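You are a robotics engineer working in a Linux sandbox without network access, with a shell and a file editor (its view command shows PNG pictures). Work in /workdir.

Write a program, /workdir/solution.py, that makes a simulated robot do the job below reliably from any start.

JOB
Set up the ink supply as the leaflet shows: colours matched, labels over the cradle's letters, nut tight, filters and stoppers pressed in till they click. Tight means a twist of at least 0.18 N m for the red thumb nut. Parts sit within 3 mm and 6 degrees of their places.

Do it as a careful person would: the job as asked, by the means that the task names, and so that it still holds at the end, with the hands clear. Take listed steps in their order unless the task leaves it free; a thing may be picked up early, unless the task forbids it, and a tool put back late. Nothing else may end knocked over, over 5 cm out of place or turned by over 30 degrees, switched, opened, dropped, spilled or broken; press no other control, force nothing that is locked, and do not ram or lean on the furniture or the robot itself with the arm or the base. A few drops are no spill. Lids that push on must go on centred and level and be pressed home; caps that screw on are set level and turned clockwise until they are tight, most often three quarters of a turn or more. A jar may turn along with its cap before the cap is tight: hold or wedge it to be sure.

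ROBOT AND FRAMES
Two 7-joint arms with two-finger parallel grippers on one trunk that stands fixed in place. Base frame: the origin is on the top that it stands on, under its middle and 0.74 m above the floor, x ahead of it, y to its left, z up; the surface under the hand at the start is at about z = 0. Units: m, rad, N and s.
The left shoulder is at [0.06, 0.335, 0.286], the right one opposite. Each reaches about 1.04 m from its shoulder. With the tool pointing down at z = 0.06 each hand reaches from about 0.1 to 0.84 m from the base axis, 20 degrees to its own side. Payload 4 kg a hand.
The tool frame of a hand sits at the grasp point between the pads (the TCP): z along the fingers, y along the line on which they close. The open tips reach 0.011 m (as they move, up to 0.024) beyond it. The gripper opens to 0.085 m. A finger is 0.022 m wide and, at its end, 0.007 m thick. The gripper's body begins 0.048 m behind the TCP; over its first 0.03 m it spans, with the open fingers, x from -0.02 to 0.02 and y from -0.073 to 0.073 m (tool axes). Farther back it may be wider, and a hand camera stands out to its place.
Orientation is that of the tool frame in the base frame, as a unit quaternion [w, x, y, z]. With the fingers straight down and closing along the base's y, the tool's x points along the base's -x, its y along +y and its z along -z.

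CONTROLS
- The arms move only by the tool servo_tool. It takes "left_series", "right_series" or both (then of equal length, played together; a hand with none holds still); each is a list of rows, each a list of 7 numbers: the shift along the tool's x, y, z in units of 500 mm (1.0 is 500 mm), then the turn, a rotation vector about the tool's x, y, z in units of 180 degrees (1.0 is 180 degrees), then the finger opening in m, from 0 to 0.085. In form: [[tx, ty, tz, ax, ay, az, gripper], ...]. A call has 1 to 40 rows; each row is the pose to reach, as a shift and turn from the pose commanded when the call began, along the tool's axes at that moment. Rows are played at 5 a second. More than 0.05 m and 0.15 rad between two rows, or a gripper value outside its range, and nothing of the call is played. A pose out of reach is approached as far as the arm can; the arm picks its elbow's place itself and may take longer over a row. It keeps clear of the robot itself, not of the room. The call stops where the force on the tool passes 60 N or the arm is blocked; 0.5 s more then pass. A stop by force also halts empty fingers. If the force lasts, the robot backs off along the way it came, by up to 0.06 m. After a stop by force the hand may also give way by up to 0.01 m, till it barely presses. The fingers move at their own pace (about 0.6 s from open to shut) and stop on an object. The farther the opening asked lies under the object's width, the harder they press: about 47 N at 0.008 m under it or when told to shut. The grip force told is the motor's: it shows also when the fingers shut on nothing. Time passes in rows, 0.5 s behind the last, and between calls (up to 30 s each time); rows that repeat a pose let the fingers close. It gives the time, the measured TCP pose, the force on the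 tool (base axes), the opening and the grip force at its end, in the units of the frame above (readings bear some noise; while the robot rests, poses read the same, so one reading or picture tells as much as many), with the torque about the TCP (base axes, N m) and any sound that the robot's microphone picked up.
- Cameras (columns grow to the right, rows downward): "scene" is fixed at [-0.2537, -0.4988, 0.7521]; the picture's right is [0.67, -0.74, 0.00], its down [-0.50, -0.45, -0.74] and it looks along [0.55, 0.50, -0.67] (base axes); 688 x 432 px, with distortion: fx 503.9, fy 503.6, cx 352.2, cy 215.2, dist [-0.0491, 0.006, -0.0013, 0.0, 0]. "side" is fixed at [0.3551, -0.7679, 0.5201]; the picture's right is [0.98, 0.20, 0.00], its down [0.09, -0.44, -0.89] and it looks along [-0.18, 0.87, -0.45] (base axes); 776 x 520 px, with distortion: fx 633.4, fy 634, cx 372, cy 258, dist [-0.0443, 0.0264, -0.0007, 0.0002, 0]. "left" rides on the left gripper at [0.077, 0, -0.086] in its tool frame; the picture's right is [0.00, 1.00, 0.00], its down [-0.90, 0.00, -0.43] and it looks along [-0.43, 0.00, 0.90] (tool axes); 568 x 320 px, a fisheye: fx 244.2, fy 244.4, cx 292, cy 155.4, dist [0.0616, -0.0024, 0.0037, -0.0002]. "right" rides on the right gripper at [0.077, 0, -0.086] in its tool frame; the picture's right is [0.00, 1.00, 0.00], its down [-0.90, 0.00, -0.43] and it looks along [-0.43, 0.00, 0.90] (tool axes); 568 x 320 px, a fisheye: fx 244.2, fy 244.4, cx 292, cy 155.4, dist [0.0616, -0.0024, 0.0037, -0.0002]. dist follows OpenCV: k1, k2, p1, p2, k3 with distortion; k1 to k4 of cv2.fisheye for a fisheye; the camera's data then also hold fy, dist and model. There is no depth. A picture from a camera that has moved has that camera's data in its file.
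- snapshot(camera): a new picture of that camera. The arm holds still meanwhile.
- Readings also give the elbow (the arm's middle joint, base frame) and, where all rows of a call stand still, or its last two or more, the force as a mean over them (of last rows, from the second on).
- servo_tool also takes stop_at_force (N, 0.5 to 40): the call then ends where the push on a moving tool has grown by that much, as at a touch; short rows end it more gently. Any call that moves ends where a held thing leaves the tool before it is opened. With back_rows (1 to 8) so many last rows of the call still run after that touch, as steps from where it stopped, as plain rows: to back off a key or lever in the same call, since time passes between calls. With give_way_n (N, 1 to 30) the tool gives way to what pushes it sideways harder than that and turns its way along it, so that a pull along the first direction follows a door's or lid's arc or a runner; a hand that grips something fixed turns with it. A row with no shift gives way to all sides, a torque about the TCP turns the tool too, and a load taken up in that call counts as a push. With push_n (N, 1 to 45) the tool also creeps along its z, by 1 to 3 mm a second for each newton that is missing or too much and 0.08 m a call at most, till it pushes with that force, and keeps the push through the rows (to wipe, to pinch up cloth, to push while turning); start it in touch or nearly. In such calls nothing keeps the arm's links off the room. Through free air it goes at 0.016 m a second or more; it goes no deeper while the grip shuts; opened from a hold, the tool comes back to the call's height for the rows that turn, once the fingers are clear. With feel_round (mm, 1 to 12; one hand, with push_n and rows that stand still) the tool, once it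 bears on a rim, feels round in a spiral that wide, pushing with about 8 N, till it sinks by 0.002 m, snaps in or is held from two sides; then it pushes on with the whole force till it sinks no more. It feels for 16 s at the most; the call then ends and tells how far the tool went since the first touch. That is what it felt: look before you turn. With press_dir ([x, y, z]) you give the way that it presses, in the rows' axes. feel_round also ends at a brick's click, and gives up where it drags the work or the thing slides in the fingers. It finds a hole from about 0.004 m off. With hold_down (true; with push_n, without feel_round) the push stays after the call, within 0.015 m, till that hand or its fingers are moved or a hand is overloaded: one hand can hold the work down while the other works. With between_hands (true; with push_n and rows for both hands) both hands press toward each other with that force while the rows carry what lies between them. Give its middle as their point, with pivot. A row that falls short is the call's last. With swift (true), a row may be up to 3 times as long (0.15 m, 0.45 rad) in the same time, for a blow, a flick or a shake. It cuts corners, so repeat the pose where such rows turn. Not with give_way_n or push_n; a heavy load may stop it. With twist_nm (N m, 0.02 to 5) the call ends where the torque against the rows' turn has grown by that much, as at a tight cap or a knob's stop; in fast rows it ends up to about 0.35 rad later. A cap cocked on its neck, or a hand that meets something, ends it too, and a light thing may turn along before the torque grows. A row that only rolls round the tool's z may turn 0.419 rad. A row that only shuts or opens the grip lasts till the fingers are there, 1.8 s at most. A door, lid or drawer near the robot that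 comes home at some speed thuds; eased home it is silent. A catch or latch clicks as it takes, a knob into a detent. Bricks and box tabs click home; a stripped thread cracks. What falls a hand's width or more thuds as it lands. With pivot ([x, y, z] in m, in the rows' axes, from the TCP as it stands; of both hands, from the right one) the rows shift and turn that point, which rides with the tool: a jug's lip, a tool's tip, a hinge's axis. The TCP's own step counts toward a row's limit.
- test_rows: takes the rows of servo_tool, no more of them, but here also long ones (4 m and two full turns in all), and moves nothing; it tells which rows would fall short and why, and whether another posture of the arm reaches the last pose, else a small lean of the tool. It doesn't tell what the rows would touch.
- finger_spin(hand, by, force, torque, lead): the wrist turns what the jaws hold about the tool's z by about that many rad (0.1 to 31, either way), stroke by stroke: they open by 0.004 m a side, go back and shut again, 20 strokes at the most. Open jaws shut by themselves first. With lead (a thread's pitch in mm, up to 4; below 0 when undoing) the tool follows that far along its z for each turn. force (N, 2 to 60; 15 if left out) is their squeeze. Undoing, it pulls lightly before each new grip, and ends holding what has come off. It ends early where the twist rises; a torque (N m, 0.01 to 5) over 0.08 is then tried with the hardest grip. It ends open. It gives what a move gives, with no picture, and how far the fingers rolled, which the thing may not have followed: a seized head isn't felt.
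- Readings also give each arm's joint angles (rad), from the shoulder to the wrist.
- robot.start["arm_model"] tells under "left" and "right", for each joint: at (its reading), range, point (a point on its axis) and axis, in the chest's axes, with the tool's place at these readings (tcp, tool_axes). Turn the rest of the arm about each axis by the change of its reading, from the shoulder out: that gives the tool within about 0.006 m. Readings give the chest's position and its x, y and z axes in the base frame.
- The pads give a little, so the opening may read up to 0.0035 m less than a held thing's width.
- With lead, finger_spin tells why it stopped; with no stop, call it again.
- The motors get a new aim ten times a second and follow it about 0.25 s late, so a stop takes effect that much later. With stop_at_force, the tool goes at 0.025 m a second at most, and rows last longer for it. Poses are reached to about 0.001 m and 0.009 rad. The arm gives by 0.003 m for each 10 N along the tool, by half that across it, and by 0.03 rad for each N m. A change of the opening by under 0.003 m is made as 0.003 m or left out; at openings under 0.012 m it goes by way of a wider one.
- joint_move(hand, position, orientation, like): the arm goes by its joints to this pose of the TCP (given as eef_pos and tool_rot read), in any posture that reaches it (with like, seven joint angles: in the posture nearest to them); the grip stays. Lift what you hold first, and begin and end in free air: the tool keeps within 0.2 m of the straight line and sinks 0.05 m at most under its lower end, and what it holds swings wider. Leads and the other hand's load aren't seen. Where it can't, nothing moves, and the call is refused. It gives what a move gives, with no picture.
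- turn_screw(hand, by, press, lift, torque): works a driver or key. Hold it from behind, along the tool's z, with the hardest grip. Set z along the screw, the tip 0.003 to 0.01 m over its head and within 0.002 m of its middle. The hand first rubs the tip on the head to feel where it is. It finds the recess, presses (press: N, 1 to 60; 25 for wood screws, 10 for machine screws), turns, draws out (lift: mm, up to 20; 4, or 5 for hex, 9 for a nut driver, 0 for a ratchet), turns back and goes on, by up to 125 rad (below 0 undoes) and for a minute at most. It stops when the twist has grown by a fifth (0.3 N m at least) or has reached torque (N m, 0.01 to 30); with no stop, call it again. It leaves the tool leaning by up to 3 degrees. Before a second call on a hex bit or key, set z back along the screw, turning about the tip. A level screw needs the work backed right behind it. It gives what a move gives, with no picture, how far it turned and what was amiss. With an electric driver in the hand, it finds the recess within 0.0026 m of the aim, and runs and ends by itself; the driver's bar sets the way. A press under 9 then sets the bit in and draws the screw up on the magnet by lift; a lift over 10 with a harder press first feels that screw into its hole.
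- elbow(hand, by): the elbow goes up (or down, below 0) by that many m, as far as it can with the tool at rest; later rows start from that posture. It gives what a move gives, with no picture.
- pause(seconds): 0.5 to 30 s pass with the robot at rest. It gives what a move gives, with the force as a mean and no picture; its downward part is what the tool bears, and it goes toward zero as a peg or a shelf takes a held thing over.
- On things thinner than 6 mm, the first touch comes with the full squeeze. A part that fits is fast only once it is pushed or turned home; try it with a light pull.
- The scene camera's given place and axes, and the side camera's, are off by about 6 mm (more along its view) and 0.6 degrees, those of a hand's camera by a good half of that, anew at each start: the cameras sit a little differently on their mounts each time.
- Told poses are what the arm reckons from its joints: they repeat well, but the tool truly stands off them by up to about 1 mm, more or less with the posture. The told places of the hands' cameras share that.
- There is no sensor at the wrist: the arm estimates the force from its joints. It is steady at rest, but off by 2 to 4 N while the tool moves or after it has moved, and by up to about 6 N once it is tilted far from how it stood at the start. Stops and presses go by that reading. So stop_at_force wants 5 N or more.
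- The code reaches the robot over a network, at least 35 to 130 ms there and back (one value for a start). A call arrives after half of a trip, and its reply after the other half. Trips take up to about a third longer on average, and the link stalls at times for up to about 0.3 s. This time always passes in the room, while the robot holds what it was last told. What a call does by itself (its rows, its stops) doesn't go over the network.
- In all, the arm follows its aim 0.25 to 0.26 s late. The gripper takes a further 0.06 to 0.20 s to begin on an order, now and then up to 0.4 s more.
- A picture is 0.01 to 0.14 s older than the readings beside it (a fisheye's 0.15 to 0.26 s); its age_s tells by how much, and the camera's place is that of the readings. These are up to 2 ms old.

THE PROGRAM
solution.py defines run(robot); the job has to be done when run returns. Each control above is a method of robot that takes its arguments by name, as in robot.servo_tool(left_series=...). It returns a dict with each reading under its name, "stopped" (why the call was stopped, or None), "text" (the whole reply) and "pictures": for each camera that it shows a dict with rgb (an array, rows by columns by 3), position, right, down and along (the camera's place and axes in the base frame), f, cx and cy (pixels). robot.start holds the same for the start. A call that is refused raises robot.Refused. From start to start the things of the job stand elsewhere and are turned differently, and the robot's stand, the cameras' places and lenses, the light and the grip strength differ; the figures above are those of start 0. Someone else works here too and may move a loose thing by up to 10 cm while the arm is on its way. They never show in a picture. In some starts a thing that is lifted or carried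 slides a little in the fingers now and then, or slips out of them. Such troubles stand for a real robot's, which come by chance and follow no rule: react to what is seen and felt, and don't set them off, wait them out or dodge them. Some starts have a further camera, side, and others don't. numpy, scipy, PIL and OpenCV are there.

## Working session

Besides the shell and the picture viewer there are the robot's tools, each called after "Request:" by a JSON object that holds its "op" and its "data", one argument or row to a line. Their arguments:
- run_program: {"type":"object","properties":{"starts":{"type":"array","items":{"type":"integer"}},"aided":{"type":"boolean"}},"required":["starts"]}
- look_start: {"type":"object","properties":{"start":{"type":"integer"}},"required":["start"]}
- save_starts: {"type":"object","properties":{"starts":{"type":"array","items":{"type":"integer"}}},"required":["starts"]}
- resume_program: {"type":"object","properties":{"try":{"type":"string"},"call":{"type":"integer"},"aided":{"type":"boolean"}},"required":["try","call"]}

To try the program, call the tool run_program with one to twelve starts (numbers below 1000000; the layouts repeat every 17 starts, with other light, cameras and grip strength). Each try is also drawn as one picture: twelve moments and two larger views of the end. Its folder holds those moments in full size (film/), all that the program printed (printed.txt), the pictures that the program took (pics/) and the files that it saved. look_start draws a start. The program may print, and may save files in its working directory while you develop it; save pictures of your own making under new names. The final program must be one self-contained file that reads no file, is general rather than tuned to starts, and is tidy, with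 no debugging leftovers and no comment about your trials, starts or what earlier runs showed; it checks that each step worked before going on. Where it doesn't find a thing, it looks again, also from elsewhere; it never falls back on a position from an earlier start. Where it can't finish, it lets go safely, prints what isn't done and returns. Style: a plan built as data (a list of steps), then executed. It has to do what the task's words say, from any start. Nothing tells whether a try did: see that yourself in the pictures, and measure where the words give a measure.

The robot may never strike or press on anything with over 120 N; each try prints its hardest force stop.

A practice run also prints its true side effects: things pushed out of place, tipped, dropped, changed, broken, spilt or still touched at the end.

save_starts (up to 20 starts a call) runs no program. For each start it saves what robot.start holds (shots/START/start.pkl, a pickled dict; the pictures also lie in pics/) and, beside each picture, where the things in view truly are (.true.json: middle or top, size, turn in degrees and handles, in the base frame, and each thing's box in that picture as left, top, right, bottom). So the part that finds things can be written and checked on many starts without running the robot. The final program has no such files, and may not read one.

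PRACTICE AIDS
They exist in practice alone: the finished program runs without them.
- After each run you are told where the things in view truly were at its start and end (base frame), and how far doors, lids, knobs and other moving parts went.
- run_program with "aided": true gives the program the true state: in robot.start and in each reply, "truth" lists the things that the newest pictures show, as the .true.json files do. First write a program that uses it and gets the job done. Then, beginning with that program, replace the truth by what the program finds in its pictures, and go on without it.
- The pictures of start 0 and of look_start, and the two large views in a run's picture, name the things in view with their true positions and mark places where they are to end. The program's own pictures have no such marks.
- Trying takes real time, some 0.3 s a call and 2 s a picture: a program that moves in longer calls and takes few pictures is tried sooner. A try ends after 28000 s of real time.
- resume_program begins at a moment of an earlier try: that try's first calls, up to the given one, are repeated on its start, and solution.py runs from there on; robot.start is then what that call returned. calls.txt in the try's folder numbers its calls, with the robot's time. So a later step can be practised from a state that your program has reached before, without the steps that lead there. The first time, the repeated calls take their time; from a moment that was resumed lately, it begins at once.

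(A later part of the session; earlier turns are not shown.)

```bash
cd /workdir && cat src/a_head.py src/b_shapes.py src/d_arm.py
```

```text
"""Set up the ink supply: tanks, clamp bar, thumb nut, air filters, stoppers."""
import itertools
from collections import Counter
from collections.abc import Callable
from contextlib import contextmanager, suppress
from dataclasses import dataclass, replace
from functools import cached_property, lru_cache

import cv2
import numpy as np
from scipy.linalg import block_diag
from scipy.spatial import ConvexHull
from scipy.spatial.transform import Rotation

MM = 0.001
DEG = np.pi / 180
X, Y, Z = np.eye(3)
HANDS = ("left", "right")


class Trouble(Exception):
    """A move or a look did not go as meant; the step may be tried again."""


# ---------------------------------------------------------------- geometry

def unit(v):
    v = np.asarray(v, float)
    return v / np.maximum(np.linalg.norm(v, axis=-1, keepdims=True), 1e-12)


def turn(rotvec):
    return Rotation.from_rotvec(rotvec).as_matrix()


def rotvec(R):
    return Rotation.from_matrix(R).as_rotvec()


def angle(a, b):
    return float(np.arccos(np.clip(unit(a) @ unit(b), -1, 1)))


def swing(a, b):
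    """The shortest turn that takes direction a to direction b."""
    axis = np.cross(a, b)
    if np.linalg.norm(axis) < 1e-9:
        axis = np.cross(a, X if abs(a[0]) < 0.9 else Y)
    return turn(unit(axis) * angle(a, b))


class Pose:
    """A rigid frame: axes R, origin p.  `a @ b` chains frames, `a(points)` maps points."""

    def __init__(self, R=None, p=(0, 0, 0)):
        self.R = np.eye(3) if R is None else np.array(R, float)
        self.p = np.array(p, float)

    def __matmul__(self, other):
        return Pose(self.R @ other.R, self(other.p))

    def __call__(self, points):
        return np.asarray(points) @ self.R.T + self.p

    def inv(self):
        return Pose(self.R.T, -self.R.T @ self.p)

    def shifted(self, by):
        return Pose(self.R, self.p + by)

    def turned(self, by):
        """Turned about its own origin by a rotation vector of the parent frame."""
        return Pose(turn(by) @ self.R, self.p)

    def gap(self, other):
        return np.linalg.norm(other.p - self.p), np.linalg.norm(rotvec(self.R.T @ other.R))

    @property
    def yaw(self):
        return np.arctan2(self.R[1, 0], self.R[0, 0])


def upright(p, yaw=0.0):
    return Pose(turn(Z * yaw), p)


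def spins(count):
    return [upright((0, 0, 0), 2 * np.pi * k / count) for k in range(count)]


class Solids:
    """Boxes and cylinders (round about their own z), for sight lines and clearances."""

    def __init__(self, R=(), c=(), half=(), round_=()):
        self.R = np.reshape(R, (-1, 3, 3))
        self.c = np.reshape(c, (-1, 3))
        self.half = np.reshape(half, (-1, 3))
        self.round = np.array(round_, bool)

    def __add__(self, other):
        return Solids(np.r_[self.R, other.R], np.r_[self.c, other.c],
                      np.r_[self.half, other.half], np.r_[self.round, other.round])

    def placed(self, pose):
        return Solids(pose.R @ self.R, pose(self.c), self.half, self.round)

    def grown(self, by):
        return Solids(self.R, self.c, self.half + by, self.round)

    def __getitem__(self, keep):
        return Solids(self.R[keep], self.c[keep], self.half[keep], self.round[keep])

    @property
    def tops(self):
        return self.c[:, 2] + (np.abs(self.R[:, 2]) * self.half).sum(1)

    def near(self, point, radius):
        beyond = np.maximum(np.abs(self._local(point)[..., 0]) - self.half.T, 0)
        return self[np.linalg.norm(beyond, axis=0) < radius]

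    def under(self, point, radius):
        """Those that stand upright below the point, or within the radius of there."""
        beyond = np.maximum(np.abs(self._local(point)[:2, :, 0]) - self.half.T[:2], 0)
        return self[(np.linalg.norm(beyond, axis=0) < radius) & (self.R[:, 2, 2] ** 2 > 0.98) & (self.tops < point[2])]

    def _local(self, points):
        """The points in each solid's own frame, indexed by axis, solid and point."""
        axes = self.R.transpose(2, 0, 1)
        return axes @ np.reshape(points, (-1, 3)).T - (axes * self.c).sum(2, keepdims=True)

    def distance(self, points):
        """Signed distance of each point from the nearest solid."""
        q = np.abs(self._local(points))
        q[0, self.round] = np.sqrt(q[0, self.round] ** 2 + q[1, self.round] ** 2)
        q[1, self.round] = 0
        q -= self.half.T[..., None]
        inside = np.minimum(q.max(0), 0)
        return (np.sqrt((np.maximum(q, 0, out=q) ** 2).sum(0)) + inside).min(0, initial=1)

    def hide(self, eye, points):
        """Which points lie behind a solid, seen from the eye."""
        o, half = self._local(eye), self.half.T[..., None]
        d = self._local(points) - o + 1e-12
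        a, b = (-half - o) / d, (half - o) / d
        enter, leave = np.minimum(a, b).max(0), np.maximum(a, b).min(0)
        dd, od = (d[:2] ** 2).sum(0), (o[:2] * d[:2]).sum(0)
        disc = od ** 2 - dd * ((o[:2] ** 2).sum(0) - half[0] ** 2)
        root, ring = np.sqrt(np.maximum(disc, 0)), self.round[:, None]
        enter = np.where(ring, np.maximum(enter, (-od - root) / dd), enter)
        leave = np.where(ring, np.minimum(leave, (-od + root) / dd), leave)
        return ((enter < leave) & (enter < 1) & (leave > 0)).any(0)

    def skins(self, step, faces=True):
        """For each solid, points spread over its faces, or else only along its edges."""
        out = []
        for R, c, half, ring in zip(self.R, self.c, self.half, self.round):
            counts = np.maximum(np.ceil(2 * half / step).astype(int) + 1, [5 * ring, 5 * ring, 0])
            g = np.stack(np.meshgrid(*[np.linspace(-1, 1, n) for n in counts]), -1).reshape(-1, 3)
            g = g[(np.abs(g) > 0.999).sum(1) >= (1 if faces else 2)]
            if ring:
                g[:, :2] = unit(g[:, :2]) * np.abs(g[:, :2]).max(1, keepdims=True)
            out.append((g * half) @ R.T + c)
        return out

    def skin(self, step, faces=True):
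        return np.concatenate(self.skins(step, faces))


def box(xs, ys, zs):
    """A box between the given limits, in millimetres."""
    lim = np.array([xs, ys, zs], float) * MM
    return Solids(np.eye(3), lim.mean(1), np.ptp(lim, axis=1) / 2, [False])


def cylinder(x, y, radius, zs):
    solid = box((x - radius, x + radius), (y - radius, y + radius), zs)
    return Solids(solid.R, solid.c, solid.half, [True])


def beam(a, b, width, depth, round_=False):
    """A bar from a to b, `width` across along x as far as it can be; in millimetres."""
    a, b = np.array(a, float), np.array(b, float)
    half = np.array([width, depth, np.linalg.norm(b - a)]) / 2
    return Solids(swing(Z, b - a), (a + b) / 2 * MM, half * MM, [round_])


class Shape:
    """A part's solids and the edges that a camera sees on it (built in millimetres)."""

    def __init__(self, step):
        self.step = step
        self.solids = Solids()
        self.points, self.tangents, self.bulges = np.zeros((3, 0, 3))
        self.flanks, self.rounding = [], 0.0

    @cached_property
    def core(self):
        """The solids, shrunk so that all edges lie outside them."""
        return self.solids.grown(-(0.05 + 0.3 * self.rounding) * MM)

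    def _add(self, points, tangents, bulge=0.0):
        """A rounded edge is given by the middle of its rounding, and the `bulge` from there to its crest."""
        self.points = np.r_[self.points, points * MM]
        self.tangents = np.r_[self.tangents, np.broadcast_to(unit(tangents), points.shape)]
        self.bulges = np.r_[self.bulges, np.broadcast_to(bulge * MM, points.shape)]

    def line(self, a, b, bulge=0.0):
        a, b = np.array(a, float), np.array(b, float)
        n = int(np.clip(np.linalg.norm(b - a) / self.step, 1, 40))
        self._add(a + (np.arange(n)[:, None] + 0.75) / (n + 0.5) * (b - a), b - a, bulge)

    def loop(self, corners):
        for a, b in zip(corners, corners[1:] + corners[:1]):
            self.line(a, b)

    def rectangle(self, xs, ys, z):
        self.loop([(xs[i], ys[j], z) for i, j in ((0, 0), (1, 0), (1, 1), (0, 1))])

    def ring(self, x, y, radius, z):
        n = max(16, int(2 * np.pi * radius / self.step))
        t = np.arange(n) * 2 * np.pi / n
        self._add(np.c_[x + radius * np.cos(t), y + radius * np.sin(t), 0 * t + z],
                  np.c_[-np.sin(t), np.cos(t), 0 * t])

    def block(self, xs, ys, zs, foot=True, rounding=0.0):
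        self.solids, self.rounding = self.solids + box(xs, ys, zs), max(self.rounding, rounding)
        middle, half = np.mean([xs, ys, zs], 1), np.ptp([xs, ys, zs], axis=1) / 2 - rounding
        for way in np.array(list(itertools.product((-1, 0, 1), repeat=3))):
            if np.abs(way).sum() == 2 and (foot or way[2] >= 0):
                self.line(middle + half * (way - (way == 0)), middle + half * (way + (way == 0)), rounding * unit(way))

    def lathe(self, profile, x=0.0, y=0.0, rims=None):
        """A turned piece from (radius, z) pairs; `rims` picks those that show as rings."""
        for (r0, z0), (r1, z1) in zip(profile, profile[1:]):
            self.solids += cylinder(x, y, min(r0, r1), (z0, z1))
            n = max(1, int((z1 - z0) / self.step))
            for t in (np.arange(n) + 0.75) / (n + 0.5):
                self.flanks.append([x, y, z0 + t * (z1 - z0), r0 + t * (r1 - r0), (r1 - r0) / (z1 - z0)])
        for k in range(len(profile)) if rims is None else rims:
            self.ring(x, y, *profile[k])

    def edges(self, eye):
        """Points and tangents of all edges, with the outlines of turned pieces from this eye."""
        across = unit(np.cross(eye - self.points, self.tangents))
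        radius, share = np.linalg.norm(self.bulges, axis=1, keepdims=True), (across * self.bulges).sum(1, keepdims=True)
        outline = np.abs(share) > 0.7 * radius
        points, tangents = [self.points + np.where(outline, np.sign(share) * radius * across, self.bulges)], [self.tangents]
        if self.flanks:
            f = np.array(self.flanks)
            centre, radius, slope = f[:, :3] * MM, f[:, 3] * MM, f[:, 4]
            d = eye - centre
            cosine = (radius + slope * d[:, 2]) / np.maximum(np.hypot(d[:, 0], d[:, 1]), 1e-9)
            ok = np.abs(cosine) < 0.9
            for side in (-1, 1):
                t = np.arctan2(d[ok, 1], d[ok, 0]) + side * np.arccos(cosine[ok])
                out = np.c_[np.cos(t), np.sin(t), 0 * t]
                points.append(centre[ok] + radius[ok, None] * out)
                tangents.append(unit(Z + slope[ok, None] * out))
        return np.concatenate(points), np.concatenate(tangents)


# ---------------------------------------------------------------- the kit and the hand (mm)

SLOT_X = {"cyan": -72.3, "magenta": -34.15, "yellow": 34.15, "black": 72.3}
SLOT_FLOOR, CRADLE_TOP, POST_TOP = 12, 44.5, 117
TANK_HEIGHT, PORT_HEIGHT, PORT_Y = 84, 12, 15.7
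RACK_TOP, HOLE_Y = 19, (-276, -234, -192, -150)
BOARD_TOP, PITCH = 9 * MM, 1 * MM


def board_shape():
    """The kit board with its rack and the rests for the bar; x runs away from the robot."""
    s = Shape(8)
    s.block((-140, 140), (-310, 310), (0, 9), foot=False)
    s.block((-108, -12), (-296, -130), (9, RACK_TOP), foot=False)
    for y in HOLE_Y:
        s.ring(-30, y, 2.9, RACK_TOP)
        s.ring(-90, y, 4.3, RACK_TOP)
    for y in (-246, -174):
        s.solids += box((94, 126), (y - 4, y + 4), (9, 18))
    return s


def cradle_shape():
    """Origin under the middle; the letters face -y."""
    s = Shape(3)
    s.block((-105, 105), (-45, 45), (0, 10), foot=False)
    s.block((-98.5, 98.5), (-31.15, 31.15), (10, CRADLE_TOP), foot=False)
    for x in SLOT_X.values():
        s.rectangle((x - 15.7, x + 15.7), (-24.7, 24.7), CRADLE_TOP)
    s.lathe([(6, CRADLE_TOP), (6, 93)], rims=[1])
    s.lathe([(2.9, 93), (2.9, POST_TOP)], rims=[])
    return s


def tank_shape():
    """Origin in the middle of the body; the label and the wide port are at -y."""
    s, top = Shape(2.5), TANK_HEIGHT / 2
    s.block((-15, 15), (-24, 24), (-top, top), rounding=1.1)
    for y, outer, bore in ((-PORT_Y, 6.7, 4.75), (PORT_Y, 5.3, 3.3)):
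        s.lathe([(outer, top), (outer, top + PORT_HEIGHT)], y=y, rims=[1])
        s.ring(0, y, bore, top + PORT_HEIGHT)
    s.loop([(x, -24, z) for x, z in ((-12.3, -4.5), (12.3, -4.5), (12.3, 37.5), (-12.3, 37.5))])
    return s


def bar_shape():
    s = Shape(1.2)
    s.block((-90, 90), (-7, 7), (-5, 5))
    for z in (-5, 5):
        s.ring(0, 0, 3.5, z)
    return s


def nut_shape():
    """The narrow boss at -z bears on the bar."""
    s = Shape(1.5)
    s.lathe([(8, -8), (8, -3.7)], rims=[0])
    s.lathe([(13.4, -3.7), (13.4, 7.2)])
    s.solids += cylinder(0, 0, 12.6, (0, 8))
    for z in (-8, 8):
        s.ring(0, 0, 2.8, z)
    return s


def filter_shape():
    """Origin in the body; the longer, chamfered spigot at -z goes into the tank."""
    s = Shape(1)
    s.lathe([(8, -5), (8, 5)])
    s.lathe([(2.75, 5), (2.75, 11.15)], rims=[1])
    s.lathe([(1.5, -12), (2.75, -10.7), (2.75, -5)], rims=[0])
    return s


def stopper_shape():
    """Origin in the head; the plug is at -z."""
    s = Shape(1)
    s.lathe([(7.1, -6), (7.1, 5.3), (6.4, 6)], rims=[0, 2])
    s.lathe([(2.8, -13), (4, -11.2), (4, -6)], rims=[0])
    return s


def tip_reach(opening):
    """How far the finger tips stand out beyond the TCP (m)."""
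    return np.sqrt(0.0564 ** 2 - (opening / 2 - 0.006) ** 2) - 0.032


def finger_solids(opening):
    """The pads with their backing, and the links that carry them, in the tool frame."""
    y, tip = opening / MM / 2, tip_reach(opening) / MM
    knuckle = (0, 66, -66 - 0.62 * y)
    pad = box((-11, 11), (y, y + 7), (tip - 38, tip)) + box((-8, 8), (y + 7, y + 13), (tip - 44, tip - 7))
    links = (box((-14, 14), (y + 2, y + 31), (tip - 58, tip - 42))
             + beam((0, y + 25, tip - 50), knuckle, 28, 14) + beam((0, 30, -88), knuckle, 18, 14)
             + beam((0, y + 7, tip - 44), (0, 13, -82), 39, 12))
    mirror = upright((0, 0, 0), np.pi)
    return pad + pad.placed(mirror), links + links.placed(mirror)


PALM = box((-16, 16), (-38, 38), (-106, -49))
WRIST = (cylinder(0, 0, 39, (-200, -104)) + cylinder(0, 0, 47, (-350, -200))
         + box((-57, -30), (-14, 14), (-123, -84)) + box((30, 82), (-48, 48), (-168, -138))
         + beam((80, 0, -88), (93, 0, -116), 28, 28) + beam((35, 0, -125), (78, 0, -107), 10, 10))
CAMERA_MOUNT = Pose(Rotation.from_matrix([[0, -0.9031, -0.4294], [1, 0, 0], [0, -0.4294, 0.9031]]).as_matrix(),
                    (0.0768, 0, -0.0858))


# ---------------------------------------------------------------- the arms

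OPEN = 0.085
DOWN = np.diag([-1.0, 1.0, -1.0])


def zyz(R):
    """Both ways of making up each turn from turns about z, y and z."""
    first, last = np.arctan2(R[:, 1, 2], R[:, 0, 2]), np.arctan2(R[:, 2, 1], -R[:, 2, 0])
    middle = np.arccos(np.clip(R[:, 2, 2], -1, 1))
    return np.c_[first, middle, last], np.c_[first + np.pi, -middle, last + np.pi]


def between(a, b, share):
    return Pose(a.R @ turn(share * rotvec(a.R.T @ b.R)), a.p + share * (b.p - a.p))


class Chain:
    """The joints of one arm."""

    def __init__(self, start, hand):
        model = start["arm_model"][hand]
        chest = Pose(np.array(start["chest axes"]).T, start["chest position"])
        self.at, self.limits = np.array(model["at"]), np.array(model["range"]).T
        self.points, self.axes = chest(model["point"]), unit(np.array(model["axis"]) @ chest.R.T)
        self.tool = chest @ Pose(Rotation.from_matrix(np.array(model["tool_axes"]).T).as_matrix(), model["tcp"])
        points, axes, self.raised = self.place(np.zeros(7))
        self.signs = np.sign([axis @ (Z, Y)[j % 2] for j, axis in enumerate(axes)])
        self.shoulder = np.r_[points[0, :2], points[1, 2]]
        self.lengths = np.diff(np.r_[points[1::2, 2], self.raised.p[2]])

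    def place(self, q):
        """The joints' places and axes and the tool's pose at these joint angles."""
        frame, points, axes = Pose(), [], []
        for point, axis, R in zip(self.points, self.axes, turn(self.axes * (q - self.at)[:, None])):
            points.append(frame(point))
            axes.append(frame.R @ axis)
            frame = frame @ Pose(R, point - R @ point)
        return np.array(points), np.array(axes), frame @ self.tool

    def postures(self, pose):
        """Joint angles, near enough for planning, that reach the pose with the elbow up; and their strain."""
        upper, fore, hand = self.lengths
        span = pose.p - hand * pose.R[:, 2] - self.shoulder
        reach, ahead = np.linalg.norm(span), unit(span)
        if not upper - fore + 0.05 < reach < upper + fore - 0.03:
            return np.zeros((0, 7)), np.zeros(0)
        swivel = np.linspace(-0.9, 0.9, 19)
        lift = np.arccos((upper ** 2 + reach ** 2 - fore ** 2) / (2 * upper * reach))
        bend = np.arccos((reach ** 2 - upper ** 2 - fore ** 2) / (2 * upper * fore))
        side = unit(np.cross(Z, ahead))
        R = turn(swivel[:, None] * ahead) @ np.c_[np.cross(side, ahead), side, ahead] @ turn(-lift * Y)
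        wrists = zyz((R @ turn(bend * Y)).transpose(0, 2, 1) @ pose.R @ self.raised.R.T)
        q = np.concatenate([np.c_[a, 0 * swivel + bend, b] for a in zyz(R) for b in wrists])
        q = (q * self.signs + np.pi) % (2 * np.pi) - np.pi
        slack = np.minimum(q - self.limits[0], self.limits[1] - q)
        slack[:, 5] = np.minimum(slack[:, 5], np.abs(q[:, 5]))
        strain = 1.5 * np.tile(swivel, 4) ** 2 + 12 * (np.maximum(0.5 - slack, 0) ** 2).sum(1) + 0.1 * q[:, 2] ** 2
        strain += 4 * max(1.2 - bend, 0) ** 2 + 5 * (q[:, 5] < 0)       # bending the wrist over swings the hand wide
        keep = (slack > (0.15, 0.15, 0.15, 0.045, 0.15, 0.15, 0.15)).all(1)
        return q[keep], strain[keep]

    def follow(self, q, a, b):
        """The joint angles with which a straight move from a to b would end, or None if it cannot be made."""
        distance, turning = a.gap(b)
        for share in np.linspace(0, 1, 2 + int(max(distance / 0.05, turning / 0.15)))[1:]:
            options, strain = self.postures(between(a, b, share))
            jumps = np.linalg.norm(options - q, axis=1)
            if not len(options) or jumps.min() > 0.6:
                return None
            q = options[np.argmin(jumps + 0.1 * strain)]
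        return q

    def stages(self, a, b):
        """The stops that cut a sweep from joint angles a to b into legs on which the tool goes nearly straight."""
        tools = np.array([self.place(q)[2].p for q in np.linspace(a, b, 9)])
        way, offsets = unit(tools[-1] - tools[0]), tools - tools[0]
        straying = np.linalg.norm(offsets - np.outer(offsets @ way, way), axis=1).max()
        if straying < 0.16 and min(tools[0, 2], tools[-1, 2]) - tools[:, 2].min() < 0.035:
            return []
        middle = (a + b) / 2
        return self.stages(a, middle) + [(self.place(middle)[2], middle)] + self.stages(middle, b)

    def limbs(self, q):
        """Solids round the whole arm at these joint angles."""
        points, _, tool = self.place(q)
        corners = np.array([self.shoulder * [1, 1, 0], self.shoulder, points[3], points[5], tool.p]) / MM
        return sum((beam(a, b, 120, 120, True).grown([0, 0, 0.03]) for a, b in zip(corners, corners[1:])), Solids())


class Link:
    """The line to the robot, with its newest readings and the number of clicks heard so far."""

    def __init__(self, robot):
        self.robot, self.readings, self.clicks = robot, robot.start, 0

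    def call(self, control, **arguments):
        try:
            self.readings = getattr(self.robot, control)(**arguments)
        except self.robot.Refused as refusal:
            raise Trouble(f"{control} was refused: {refusal}") from None
        self.clicks += any(word in (self.readings.get("heard") or "") for word in ("snap", "click"))
        return self.readings


class Arm:
    """One arm with its hand and camera."""

    def __init__(self, link, hand):
        self.link, self.hand = link, hand
        self.chain, self.lens = Chain(link.readings, hand), Lens()
        self.opening = OPEN
        self.load = None        # the part in the fingers
        self.hold = None        # its pose in the tool frame
        self.grasp = None       # the grip in which it was taken

    def read(self, name):
        return np.array(self.link.readings[f"{self.hand}_{name}"])

    @property
    def pose(self):
        return Pose(Rotation.from_quat(np.roll(self.read("tool_rot"), -1)).as_matrix(), self.read("eef_pos"))

    @property
    def joints(self):
        return self.read("joint angles")

    @property
    def force(self):
        return self.read("ft_force")

    @property
    def width(self):
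        return float(self.read("gripper_width"))

    @property
    def holds(self):
        """Whether the fingers stand as they would round their load."""
        return self.load is not None and -0.0055 - self.grasp.give < self.width - self.grasp.width < 0.003

    def body(self, opening):
        """The hand at this opening, unless it has a load."""
        return hand_body(self.width if self.load else opening, self.load, self.hold)

    @property
    def load_pose(self):
        return self.pose @ self.hold

    def glide(self, target, opening=None, stride=0.04, rest=0, **options):
        """A straight move; `rest` adds rows that stand still at the end."""
        self.opening = self.opening if opening is None else float(np.clip(opening, 0, OPEN))
        move = self.pose.inv() @ target
        shift, turning = move.p, rotvec(move.R)
        count = int(np.clip(max(np.linalg.norm(shift) / stride, np.linalg.norm(turning) / 0.14), 0, 39 - rest)) + 1
        shares = np.minimum(np.arange(1, count + rest + 1) / count, 1)
        rows = [[*(share * shift / 0.5).tolist(), *(share * turning / np.pi).tolist(), self.opening] for share in shares]
        return self.link.call("servo_tool", **{f"{self.hand}_series": rows}, **options)

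    def shift(self, by, **options):
        return self.glide(self.pose.shifted(by), **options)

    def grip(self, opening, rest=1):
        return self.glide(self.pose, opening, rest=rest)

    def sweep(self, target, posture):
        """A move by the joints, through free air."""
        quaternion = np.roll(Rotation.from_matrix(target.R).as_quat(), 1)
        return self.link.call("joint_move", hand=self.hand, position=target.p.tolist(),
                              orientation=quaternion.tolist(), like=posture.tolist())

    def spin(self, by, torque):
        """Turn the nut, stroke by stroke; the fingers end open."""
        reply = self.link.call("finger_spin", hand=self.hand, by=by, torque=torque, lead=float(np.sign(by)) * PITCH / MM)
        self.opening = min(self.width, OPEN)
        return reply

    def look(self):
        picture = self.link.robot.snapshot(camera=self.hand)["pictures"][self.hand]
        return View(picture, self.lens, min(self.width, OPEN))
```

```bash
cd /workdir && cat src/e_bench.py src/f_pilot.py
```

```text
# ---------------------------------------------------------------- what stands where

def attitudes(count, *tips):
    """Each of the turns (about x and y, in degrees) by which a part may be tipped, at so many headings."""
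    tipped = Rotation.from_euler("xy", tips, degrees=True).as_matrix()
    return np.array([spin.R @ R for R in tipped for spin in spins(count)])


@dataclass(eq=False)
class Kind:
    """One sort of part.  Lengths are in metres along its own z, from its origin."""
    shape: Shape
    attitudes: np.ndarray   # how it may be found lying
    twins: list             # the moves that leave it looking nearly the same
    size: float             # a width that no straight-sided patch of it exceeds
    slack: float            # how far from its middle it may be spotted
    foot: float             # its lower end
    depth: float            # how far it goes in, from the first touch to its seat
    proud: float            # how far short of its seat it may stop once it has found the way in
    radius: float = 0.0     # of the piece that the fingers take, if it is round
    half: float = 0.0       # half the length of that piece

    @property
    def round(self):
        return self.radius > 0

    def height(self, R):
        """How high its origin is over what it stands or lies flat on; a standing plug has its spigot in a hole."""
        if self.round:
            return self.half if abs(R[2, 2]) > 0.8 else self.radius
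        return -(shape_body(self.shape).points @ R[2]).min()


HALF_TURN, OVERTURN = Pose(turn(np.pi * Z)), Pose(turn(np.pi * X))
PLUG_ATTITUDES = np.r_[attitudes(1, (0, 0), (0, 180)), attitudes(18, (0, 47), (0, 68), (0, 90), (0, 112), (0, 131))]
TANK_ATTITUDES = attitudes(24, (0, 0), (0, 30), (0, 60), (0, 90), (30, 0), (60, 0), (90, 0))
TANK = Kind(tank_shape(), TANK_ATTITUDES, [HALF_TURN], 0.1, 0.03,
            -42 * MM, (CRADLE_TOP - SLOT_FLOOR) * MM, 4 * MM)
BAR = Kind(bar_shape(), attitudes(60, (0, 0), (90, 0), (0, 15), (0, 32)),
           [Pose(p=x * MM * X) for x in range(-42, 43, 6) if x], 0.03, 0.085, -5 * MM, 20 * MM, 9 * MM)
NUT_ATTITUDES = np.r_[attitudes(1, (0, 0), (0, 180)), attitudes(12, (0, 25), (0, 60), (0, 90), (0, 120), (0, 155))]
NUT = Kind(nut_shape(), NUT_ATTITUDES, [OVERTURN], 0.04, 0.012, -8 * MM, 10 * MM, 8.2 * MM, 13.7 * MM, 8 * MM)
FILTER = Kind(filter_shape(), PLUG_ATTITUDES, [OVERTURN], 0.026, 0.01, -12 * MM, 7 * MM, 4.5 * MM, 8 * MM, 5 * MM)
STOPPER = Kind(stopper_shape(), PLUG_ATTITUDES, [], 0.026, 0.01, -13 * MM, 7 * MM, 4.5 * MM, 7.1 * MM, 6 * MM)
PLUGS = (FILTER, STOPPER)


def lies(pose):
    return abs(pose.R[2, 2]) < 0.8


@dataclass(eq=False)
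class Part:
    name: str
    kind: Kind
    colour: str
    seat: Pose              # where it belongs, in the frame of its base
    base: "Part" = None     # the tank that it goes into; None stands for the cradle
    pose: Pose = None       # where it was last seen; None while it is lost or carried
    offered: bool = False   # whether it has been brought to its seat yet
    fitted: bool = False

    @property
    def middle(self):
        points = shape_body(self.kind.shape).points
        return self.pose((points.max(0) + points.min(0)) / 2)


def kit():
    """The parts in the order of the leaflet."""
    def at(x, y, z):
        return upright(np.array([x, y, z]) * MM)

    top = SLOT_FLOOR + TANK_HEIGHT
    tanks = [Part(f"{colour} tank", TANK, colour, at(SLOT_X[colour], 0, top - 42))
             for colour in ("black", "cyan", "yellow", "magenta")]
    clamp = [Part("clamp bar", BAR, "white", at(0, 0, top + 6)), Part("thumb nut", NUT, "red", at(0, 0, top + 19))]
    filters = [Part(f"filter of the {tank.name}", FILTER, "cream", at(0, PORT_Y, 59), tank) for tank in tanks]
    stoppers = [Part(f"{tank.colour} stopper", STOPPER, tank.colour, at(0, -PORT_Y, 60), tank) for tank in tanks]
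    return tanks + clamp + filters + stoppers


class Body:
    """Solids together with points on them, so that gaps can be measured from either side."""

    def __init__(self, solids, points):
        self.solids, self.points = solids, points

    def __add__(self, other):
        return Body(self.solids + other.solids, np.r_[self.points, other.points])

    def placed(self, pose):
        return Body(self.solids.placed(pose), pose(self.points))

    def gap(self, other):
        """The least distance from a smaller body, as far as it is under a few centimetres."""
        low, high = other.points.min(0) - 0.04, other.points.max(0) + 0.04
        points = self.points[((self.points > low) & (self.points < high)).all(1)]
        near = self.solids.near((low + high) / 2, np.linalg.norm(high - low) / 2)
        return min(near.distance(other.points).min(), other.solids.distance(points).min(initial=1))


def body(solids, step=0.008, faces=False):
    return Body(solids, solids.skin(step, faces))


@lru_cache(None)
def shape_body(shape):
    return body(shape.solids, 0.012)


@lru_cache(None)
def finger_body(opening_mm):
    pads, links = finger_solids(opening_mm * MM)
    return body(pads, 0.006) + body((links + PALM).grown(2 * MM), 0.02)


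WRIST_BODY = body(WRIST.grown(8 * MM), 0.035, faces=True)
TRUNK = (cylinder(0, 0, 70, (0, 80)) + box((-130, 90), (-40, 40), (70, 125)) + beam((0, 0, 115), (-100, 0, 550), 60, 60, True)
         + cylinder(60, 330, 58, (0, 450)) + cylinder(60, -330, 58, (0, 450)))
TABLE = box((-1000, 1500), (-1500, 1500), (-500, 0))
# What shares the table with the board, from the board's middle: two trays, the leaflet's stand, the walls.
NEIGHBOURS = (box((-155, 110), (384, 410), (0, 72)) + box((-155, 110), (410, 710), (0, 125))
              + box((-175, 95), (-790, -468), (0, 110))
              + box((145, 400), (-340, 340), (0, 10)) + beam((245, 0, -70), (460, 0, 225), 236, 680)
              + box((390, 600), (-1500, 1500), (0, 1500)) + box((-1000, 600), (-1200, -980), (0, 1500)))


class Bench:
    """The kit on the table, as far as it has been seen."""

    def __init__(self):
        self.board = None
        self.cradle = None
        self.parts = kit()

    def things(self, but=None):
        """The shape and pose of everything of the kit that has been found."""
        found = [(BOARD, self.board), (CRADLE, self.cradle)]
        found += [(part.kind.shape, part.pose) for part in self.parts if part is not but]
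        return [(shape, pose) for shape, pose in found if pose is not None]

    def room(self, visit=None):
        """What stands round the board.  Its bounds are generous, so they give way where a part is to be fetched."""
        if self.board is None:
            return TRUNK
        neighbours = NEIGHBOURS.placed(upright(self.board.p))
        if visit is not None:
            neighbours = neighbours.grown(-np.clip(0.03 - neighbours.distance([visit])[0], 0, 0.04))
        return TRUNK + neighbours[neighbours.half.min(1) > 0]

    def screens(self, but=None, cradle=True):
        """What may hide an edge from a camera."""
        solids = [shape.solids.placed(pose) for shape, pose in self.things(but)[1:] if cradle or shape is not CRADLE]
        return sum(solids, TRUNK)

    def lookalikes(self, part):
        """The other parts of the same colour, as far as they have been found."""
        others = [other for other in self.parts if other is not part and other.colour == part.colour and other.pose]
        return sum((other.kind.shape.solids.placed(other.pose) for other in others), Solids()).grown(1.5 * MM)

    def obstacles(self, but=None, visit=None):
        fixed = Body(TABLE + self.room(visit), TRUNK.skin(0.03, faces=False))
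        return sum((shape_body(shape).placed(pose) for shape, pose in self.things(but)), fixed)

    def base_of(self, part):
        return self.cradle if part.base is None else part.base.pose

    def place_of(self, part):
        """Where the part belongs now."""
        return self.base_of(part) @ part.seat

    def sits(self, part, proud):
        """Whether the part is seen in its seat, the right way round and at most so far short of home."""
        off = self.place_of(part).inv() @ part.pose
        axes = np.abs(np.diag(off.R)) if part.kind in (BAR, FILTER) else np.diag(off.R)
        straight = axes[2] > np.cos(0.22) if part.kind.round else axes.min() > np.cos(0.25 if part.kind is BAR else 0.1)
        return straight and np.linalg.norm(off.p[:2]) < 3.5 * MM and -4 * MM < off.p[2] < proud

    def move_cradle(self, pose):
        """Note the cradle's new place on the board; what is fitted to it goes along."""
        pose = upright((*pose.p[:2], BOARD_TOP), pose.yaw)
        for part in self.parts:
            if part.fitted:
                part.pose = pose @ self.cradle.inv() @ part.pose
        self.cradle = pose

    def levels(self, part, point):
        """The heights of the surfaces on which the part may rest if it is at or next to this point."""
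        solids = BOARD.solids.placed(self.board) + self.screens(part)
        solids = solids.under((*point[:2], max(point[2], 0) + 0.012), 0.03)
        well_on_board = (np.abs(self.board.inv()(point)) < BOARD.solids.half[0] - 0.025)[:2].all()
        heights = np.unique(np.r_[[] if well_on_board else 0, solids.tops].round(4))
        return heights[heights >= min(point[2] - part.kind.size, heights.max())]

# ---------------------------------------------------------------- moving about

CRUISE = 0.165      # the hand and its load cross the table no lower than this
# Directions in which the camera of an upright hand sees past the fingers.
SIGHTS = unit([(0.1, -0.5, -1), (0.1, 0.5, -1), (0, 0, -1), (0.62, 0, -1), (0.45, -0.45, -1), (0.45, 0.45, -1)])


def hand_body(opening, load=None, hold=None):
    hand = finger_body(int(round(opening / MM))) + WRIST_BODY
    return hand if load is None else hand + shape_body(load.kind.shape).placed(hold)


def raised(pose, hand, extra=0.0):
    """The pose lifted straight up to where the hand may cross the table."""
    return pose.shifted(Z * (max(CRUISE - pose(hand.points)[:, 2].min(), 0) + extra))


def eye_pose(target, distance, heading, pitch, aside):
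    """The tool pose whose camera looks at the target, pitched from straight down toward the heading.

    The target shows `aside` rad from the picture's middle, away from the fingers."""
    sight = turn(Z * heading) @ turn(-pitch * Y)
    lean = np.arcsin(-CAMERA_MOUNT.R[0, 2]) - aside
    R = sight @ turn(lean * Y) @ DOWN
    return Pose(R, target + distance * sight[:, 2] - R @ CAMERA_MOUNT.p)


class Pilot:
    """Takes the hands from place to place, one at a time, clear of everything known."""

    def __init__(self, robot, bench):
        self.link, self.bench = Link(robot), bench
        self.arms = [Arm(self.link, hand) for hand in HANDS]
        self.crew = list(self.arms)     # the arms that can reach the work
        self.active = None
        self.snags = []                 # (arm, pose) of aims that were not reached

    @property
    def carrier(self):
        """The arm that holds a part, if any."""
        return next((arm for arm in self.arms if arm.load), None)

    def other(self, arm):
        return self.arms[arm is self.arms[0]]

    def park_pose(self, arm):
        side = np.sign(arm.chain.shoulder[1])
        return Pose(turn(-Z * side * 2.6) @ DOWN, (0.2, side * 0.72, 0.3))

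    def ease(self, arm, pose, hand, before):
        """How awkward it is to come down on this pose from the joint angles `before`, and the angles there."""
        q, strain = arm.chain.postures(pose)
        snags = sum(other is arm and np.less(pose.gap(snag), (0.03, 0.15)).all() for other, snag in self.snags)
        costs = strain + 0.15 * np.abs(q - before).max(1, initial=0) + 2 * snags
        for k in np.argsort(costs)[:3]:
            if arm.chain.follow(q[k], pose, raised(pose, hand)) is not None:
                return costs[k], q[k]
        return np.inf, before

    def engage(self, arm):
        """Put the other arm aside before this one works."""
        if self.active is not arm:
            self.park(self.other(arm))
            self.active = arm

    def park(self, arm):
        if arm.pose.gap(self.park_pose(arm))[0] > 0.02:
            self._travel(arm, self.park_pose(arm))

    def travel(self, arm, target, opening=None, onward=None):
        """Bring the tool to a pose in free air, in a posture from which it can go on to `onward`."""
        self.engage(arm)
        with self.noting_snag(arm, onward or target):
            self._travel(arm, target, opening, onward)

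    @contextmanager
    def noting_snag(self, arm, pose):
        """Make the pose less welcome from now on if the work there goes wrong, other than by a dropped load."""
        try:
            yield
        except Trouble:
            self.snags += [(arm, pose)] * (arm.holds or not arm.load)
            raise

    def _travel(self, arm, target, opening=None, onward=None):
        opening = arm.opening if opening is None else opening
        hand = hand_body(max(arm.width, opening), arm.load, arm.hold)
        other = self.other(arm)
        obstacles = self.bench.obstacles(arm.load, min(target.p, arm.pose.p, key=lambda p: p[2])) + body(other.chain.limbs(other.joints), 0.1)
        if not self._straight(arm, target, onward or target, hand, obstacles):
            start, route = self._route(arm, target, onward or target, hand, obstacles)
            if start.gap(arm.pose)[0] > 0.004:
                self._expect(arm, arm.glide(start), start)
            for end, last in route:
                for pose, posture in arm.chain.stages(arm.joints, last) + [(end, last)]:
                    self._sweep(arm, pose, posture)
        self._expect(arm, arm.glide(target, opening, rest=3), target)

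    def _sweep(self, arm, pose, posture):
        """A move by the joints, made in halves if it is refused as a whole."""
        try:
            reply = arm.sweep(pose, posture)
        except Trouble:
            if np.abs(posture - arm.joints).max() < 0.3:
                raise
            middle = (posture + arm.joints) / 2
            self._sweep(arm, arm.chain.place(middle)[2], middle)
            return self._sweep(arm, pose, posture)
        self._expect(arm, reply, pose)

    @staticmethod
    def _expect(arm, reply, pose):
        distance, turning = arm.pose.gap(pose)
        if reply["stopped"] or distance > 0.008 or turning > 0.06:
            raise Trouble(f"the {arm.hand} hand fell short of its aim ({reply['stopped'] or 'out of reach'})")

    @staticmethod
    def _straight(arm, target, onward, hand, obstacles):
        """Whether a short straight move will do."""
        start = arm.pose
        distance, turning = start.gap(target)
        if distance > 0.35 or turning > 1.1:
            return False
        q = arm.chain.follow(arm.joints, start, target)
        if q is None or arm.chain.follow(q, target, onward) is None:
            return False
        shares = np.linspace(0, 1, 3 + int(distance / 0.015 + turning / 0.1))
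        gaps = [obstacles.gap(hand.placed(between(start, target, share))) for share in shares]
        return min(gaps) >= min(0.015, gaps[0] - 0.001, gaps[-1] - 0.001)

    def _route(self, arm, target, onward, hand, obstacles):
        """Where to rise to, and the moves by the joints that lead from there to above the target."""
        def lifts(pose, q, origin):
            """The places over the pose that can be reached straight from the origin."""
            heights = [raised(pose, hand, extra) for extra in (0, 0.06, 0.14)]
            heights += [between(pose, heights[0], 0.6), pose]
            found = [(high, q if high.gap(origin)[0] < 0.004 else arm.chain.follow(q, origin, high)) for high in heights]
            return [(rank, high, top) for rank, (high, top) in enumerate(found) if top is not None]

        postures, strain = arm.chain.postures(onward)
        costs = strain + 0.15 * np.abs(postures - arm.joints).max(1, initial=0)
        ways = [(costs[k] + 0.2 * (rank + other_rank), start, first, end, last)
                for rank, start, first in lifts(arm.pose, arm.joints, arm.pose)
                for k in np.argsort(costs)[:9:2] for other_rank, end, last in lifts(target, postures[k], onward)]
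        ways.sort(key=lambda way: way[0])
        for detour in (False, True):
            for _, start, first, end, last in ways[:12 if detour else 40]:
                for stops in self._waypoints(arm, first, last) if detour else [[]]:
                    route = stops + [(end, last)]
                    legs = zip([first] + [q for _, q in route], [q for _, q in route])
                    if all(self._sweep_is_clear(arm.chain, a, b, hand, obstacles) for a, b in legs):
                        return start, route
        raise Trouble(f"no clear way for the {arm.hand} arm")

    @staticmethod
    def _waypoints(arm, first, last):
        """Single stops high over the table, those on the shortest detours first."""
        side, stops = np.sign(arm.chain.shoulder[1]), []
        for y, spin in itertools.product((-0.1, 0.15, 0.4), spins(6)):
            pose = Pose(spin.R @ DOWN, (0.33, side * y, 0.36))
            q, strain = arm.chain.postures(pose)
            stops += [(np.abs(q[k] - first).max() + np.abs(q[k] - last).max(), pose, q[k]) for k in np.argsort(strain)[:1]]
        return [[stop[1:]] for stop in sorted(stops, key=lambda stop: stop[0])[:6]]

    @staticmethod
    def _sweep_is_clear(chain, a, b, hand, obstacles):
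        def room(joints, _, tool):
            forearm = obstacles.solids.distance(np.linspace(joints[3], joints[5], 5)).min() - 0.06
            return min(obstacles.gap(hand.placed(tool)), forearm)

        placed = [chain.place(q) for q in np.linspace(a, b, 3 + int(np.abs(b - a).max() / 0.08))]
        needed = np.clip(min(room(*placed[0]), room(*placed[-1])) - 0.003, 0.004, 0.025)
        return all(room(*place) >= needed for place in placed)

    def watch(self, target, distances, but=None, wish=lambda sights: 0):
        """Two pictures of a point from directions well apart, taken with the hand upright where that is easiest.

        `wish` gives a further cost for the directions of sight."""
        hand, obstacles, screens = hand_body(OPEN), self.bench.obstacles(), self.bench.screens(but)
        options = []
        for arm, distance, spin in itertools.product(self.crew, distances, spins(12)):
            R, sights = spin.R @ DOWN, spin(SIGHTS)
            poses = [Pose(R, target - distance * sight - R @ CAMERA_MOUNT.p) for sight in sights]
            costs = [self.ease(arm, pose, hand, arm.joints)[0] + 3 * screens.hide(pose(CAMERA_MOUNT.p), [target])[0]
                     for pose in poses]
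            for picks in map(list, itertools.combinations(range(len(poses)), 2)):
                narrow = max(1 - angle(*sights[picks]), 0)
                cost = max(costs[k] for k in picks) + 2.5 * narrow + wish(sights[picks]) + 15 * distance
                options.append((cost + 0.8 * (arm is not self.active), arm, [poses[k] for k in picks]))
        is_free = lru_cache(None)(lambda pose: obstacles.gap(hand.placed(pose)) > 0.02)
        for cost, arm, poses in sorted(options, key=lambda option: option[0]):
            if cost < np.inf and all(map(is_free, poses)):
                poses.sort(key=lambda pose: pose.gap(arm.pose)[0])
                return [self.look_from(arm, pose, poses[-1]) for pose in poses]
        views = [view for heading in (0, 90, 180, 270)
                 for view in self.gaze(target, distances[1], [(heading + aside, 25) for aside in (0, 30, -30)])]
        if len(views) < 2:
            raise Trouble("no place from which to look")
        return views

    def gaze(self, target, distance, ways, arms=None, aside=0.18, screens=None):
        """A list with one picture centred on the target, by the easiest (heading, pitch); empty if none can be had."""
        arms = [self.carrier] if self.carrier else arms or self.crew
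        obstacles, screens, options = self.bench.obstacles(), screens or Solids(), []
        for arm, (rank, (heading, pitch)) in itertools.product(arms, enumerate(ways)):
            hand, pose = arm.body(OPEN), eye_pose(target, distance, heading * DEG, pitch * DEG, aside)
            if obstacles.gap(hand.placed(pose)) > 0.012 and not screens.hide(pose(CAMERA_MOUNT.p), [target])[0]:
                cost = self.ease(arm, pose, hand, arm.joints)[0] + 0.5 * rank + 0.8 * (arm is not self.active)
                options += [(cost, arm, pose)] * int(cost < np.inf)
        for _, arm, pose in sorted(options, key=lambda option: option[0])[:3]:
            with suppress(Trouble):
                return [self.look_from(arm, pose)]
        return []

    def look_from(self, arm, pose, onward=None):
        self.travel(arm, pose, None if arm.load else OPEN, onward)
        view = arm.look()
        if arm.load:
            view.fingers += arm.load.kind.shape.solids.grown(3 * MM).placed(arm.load_pose)
        return view
```

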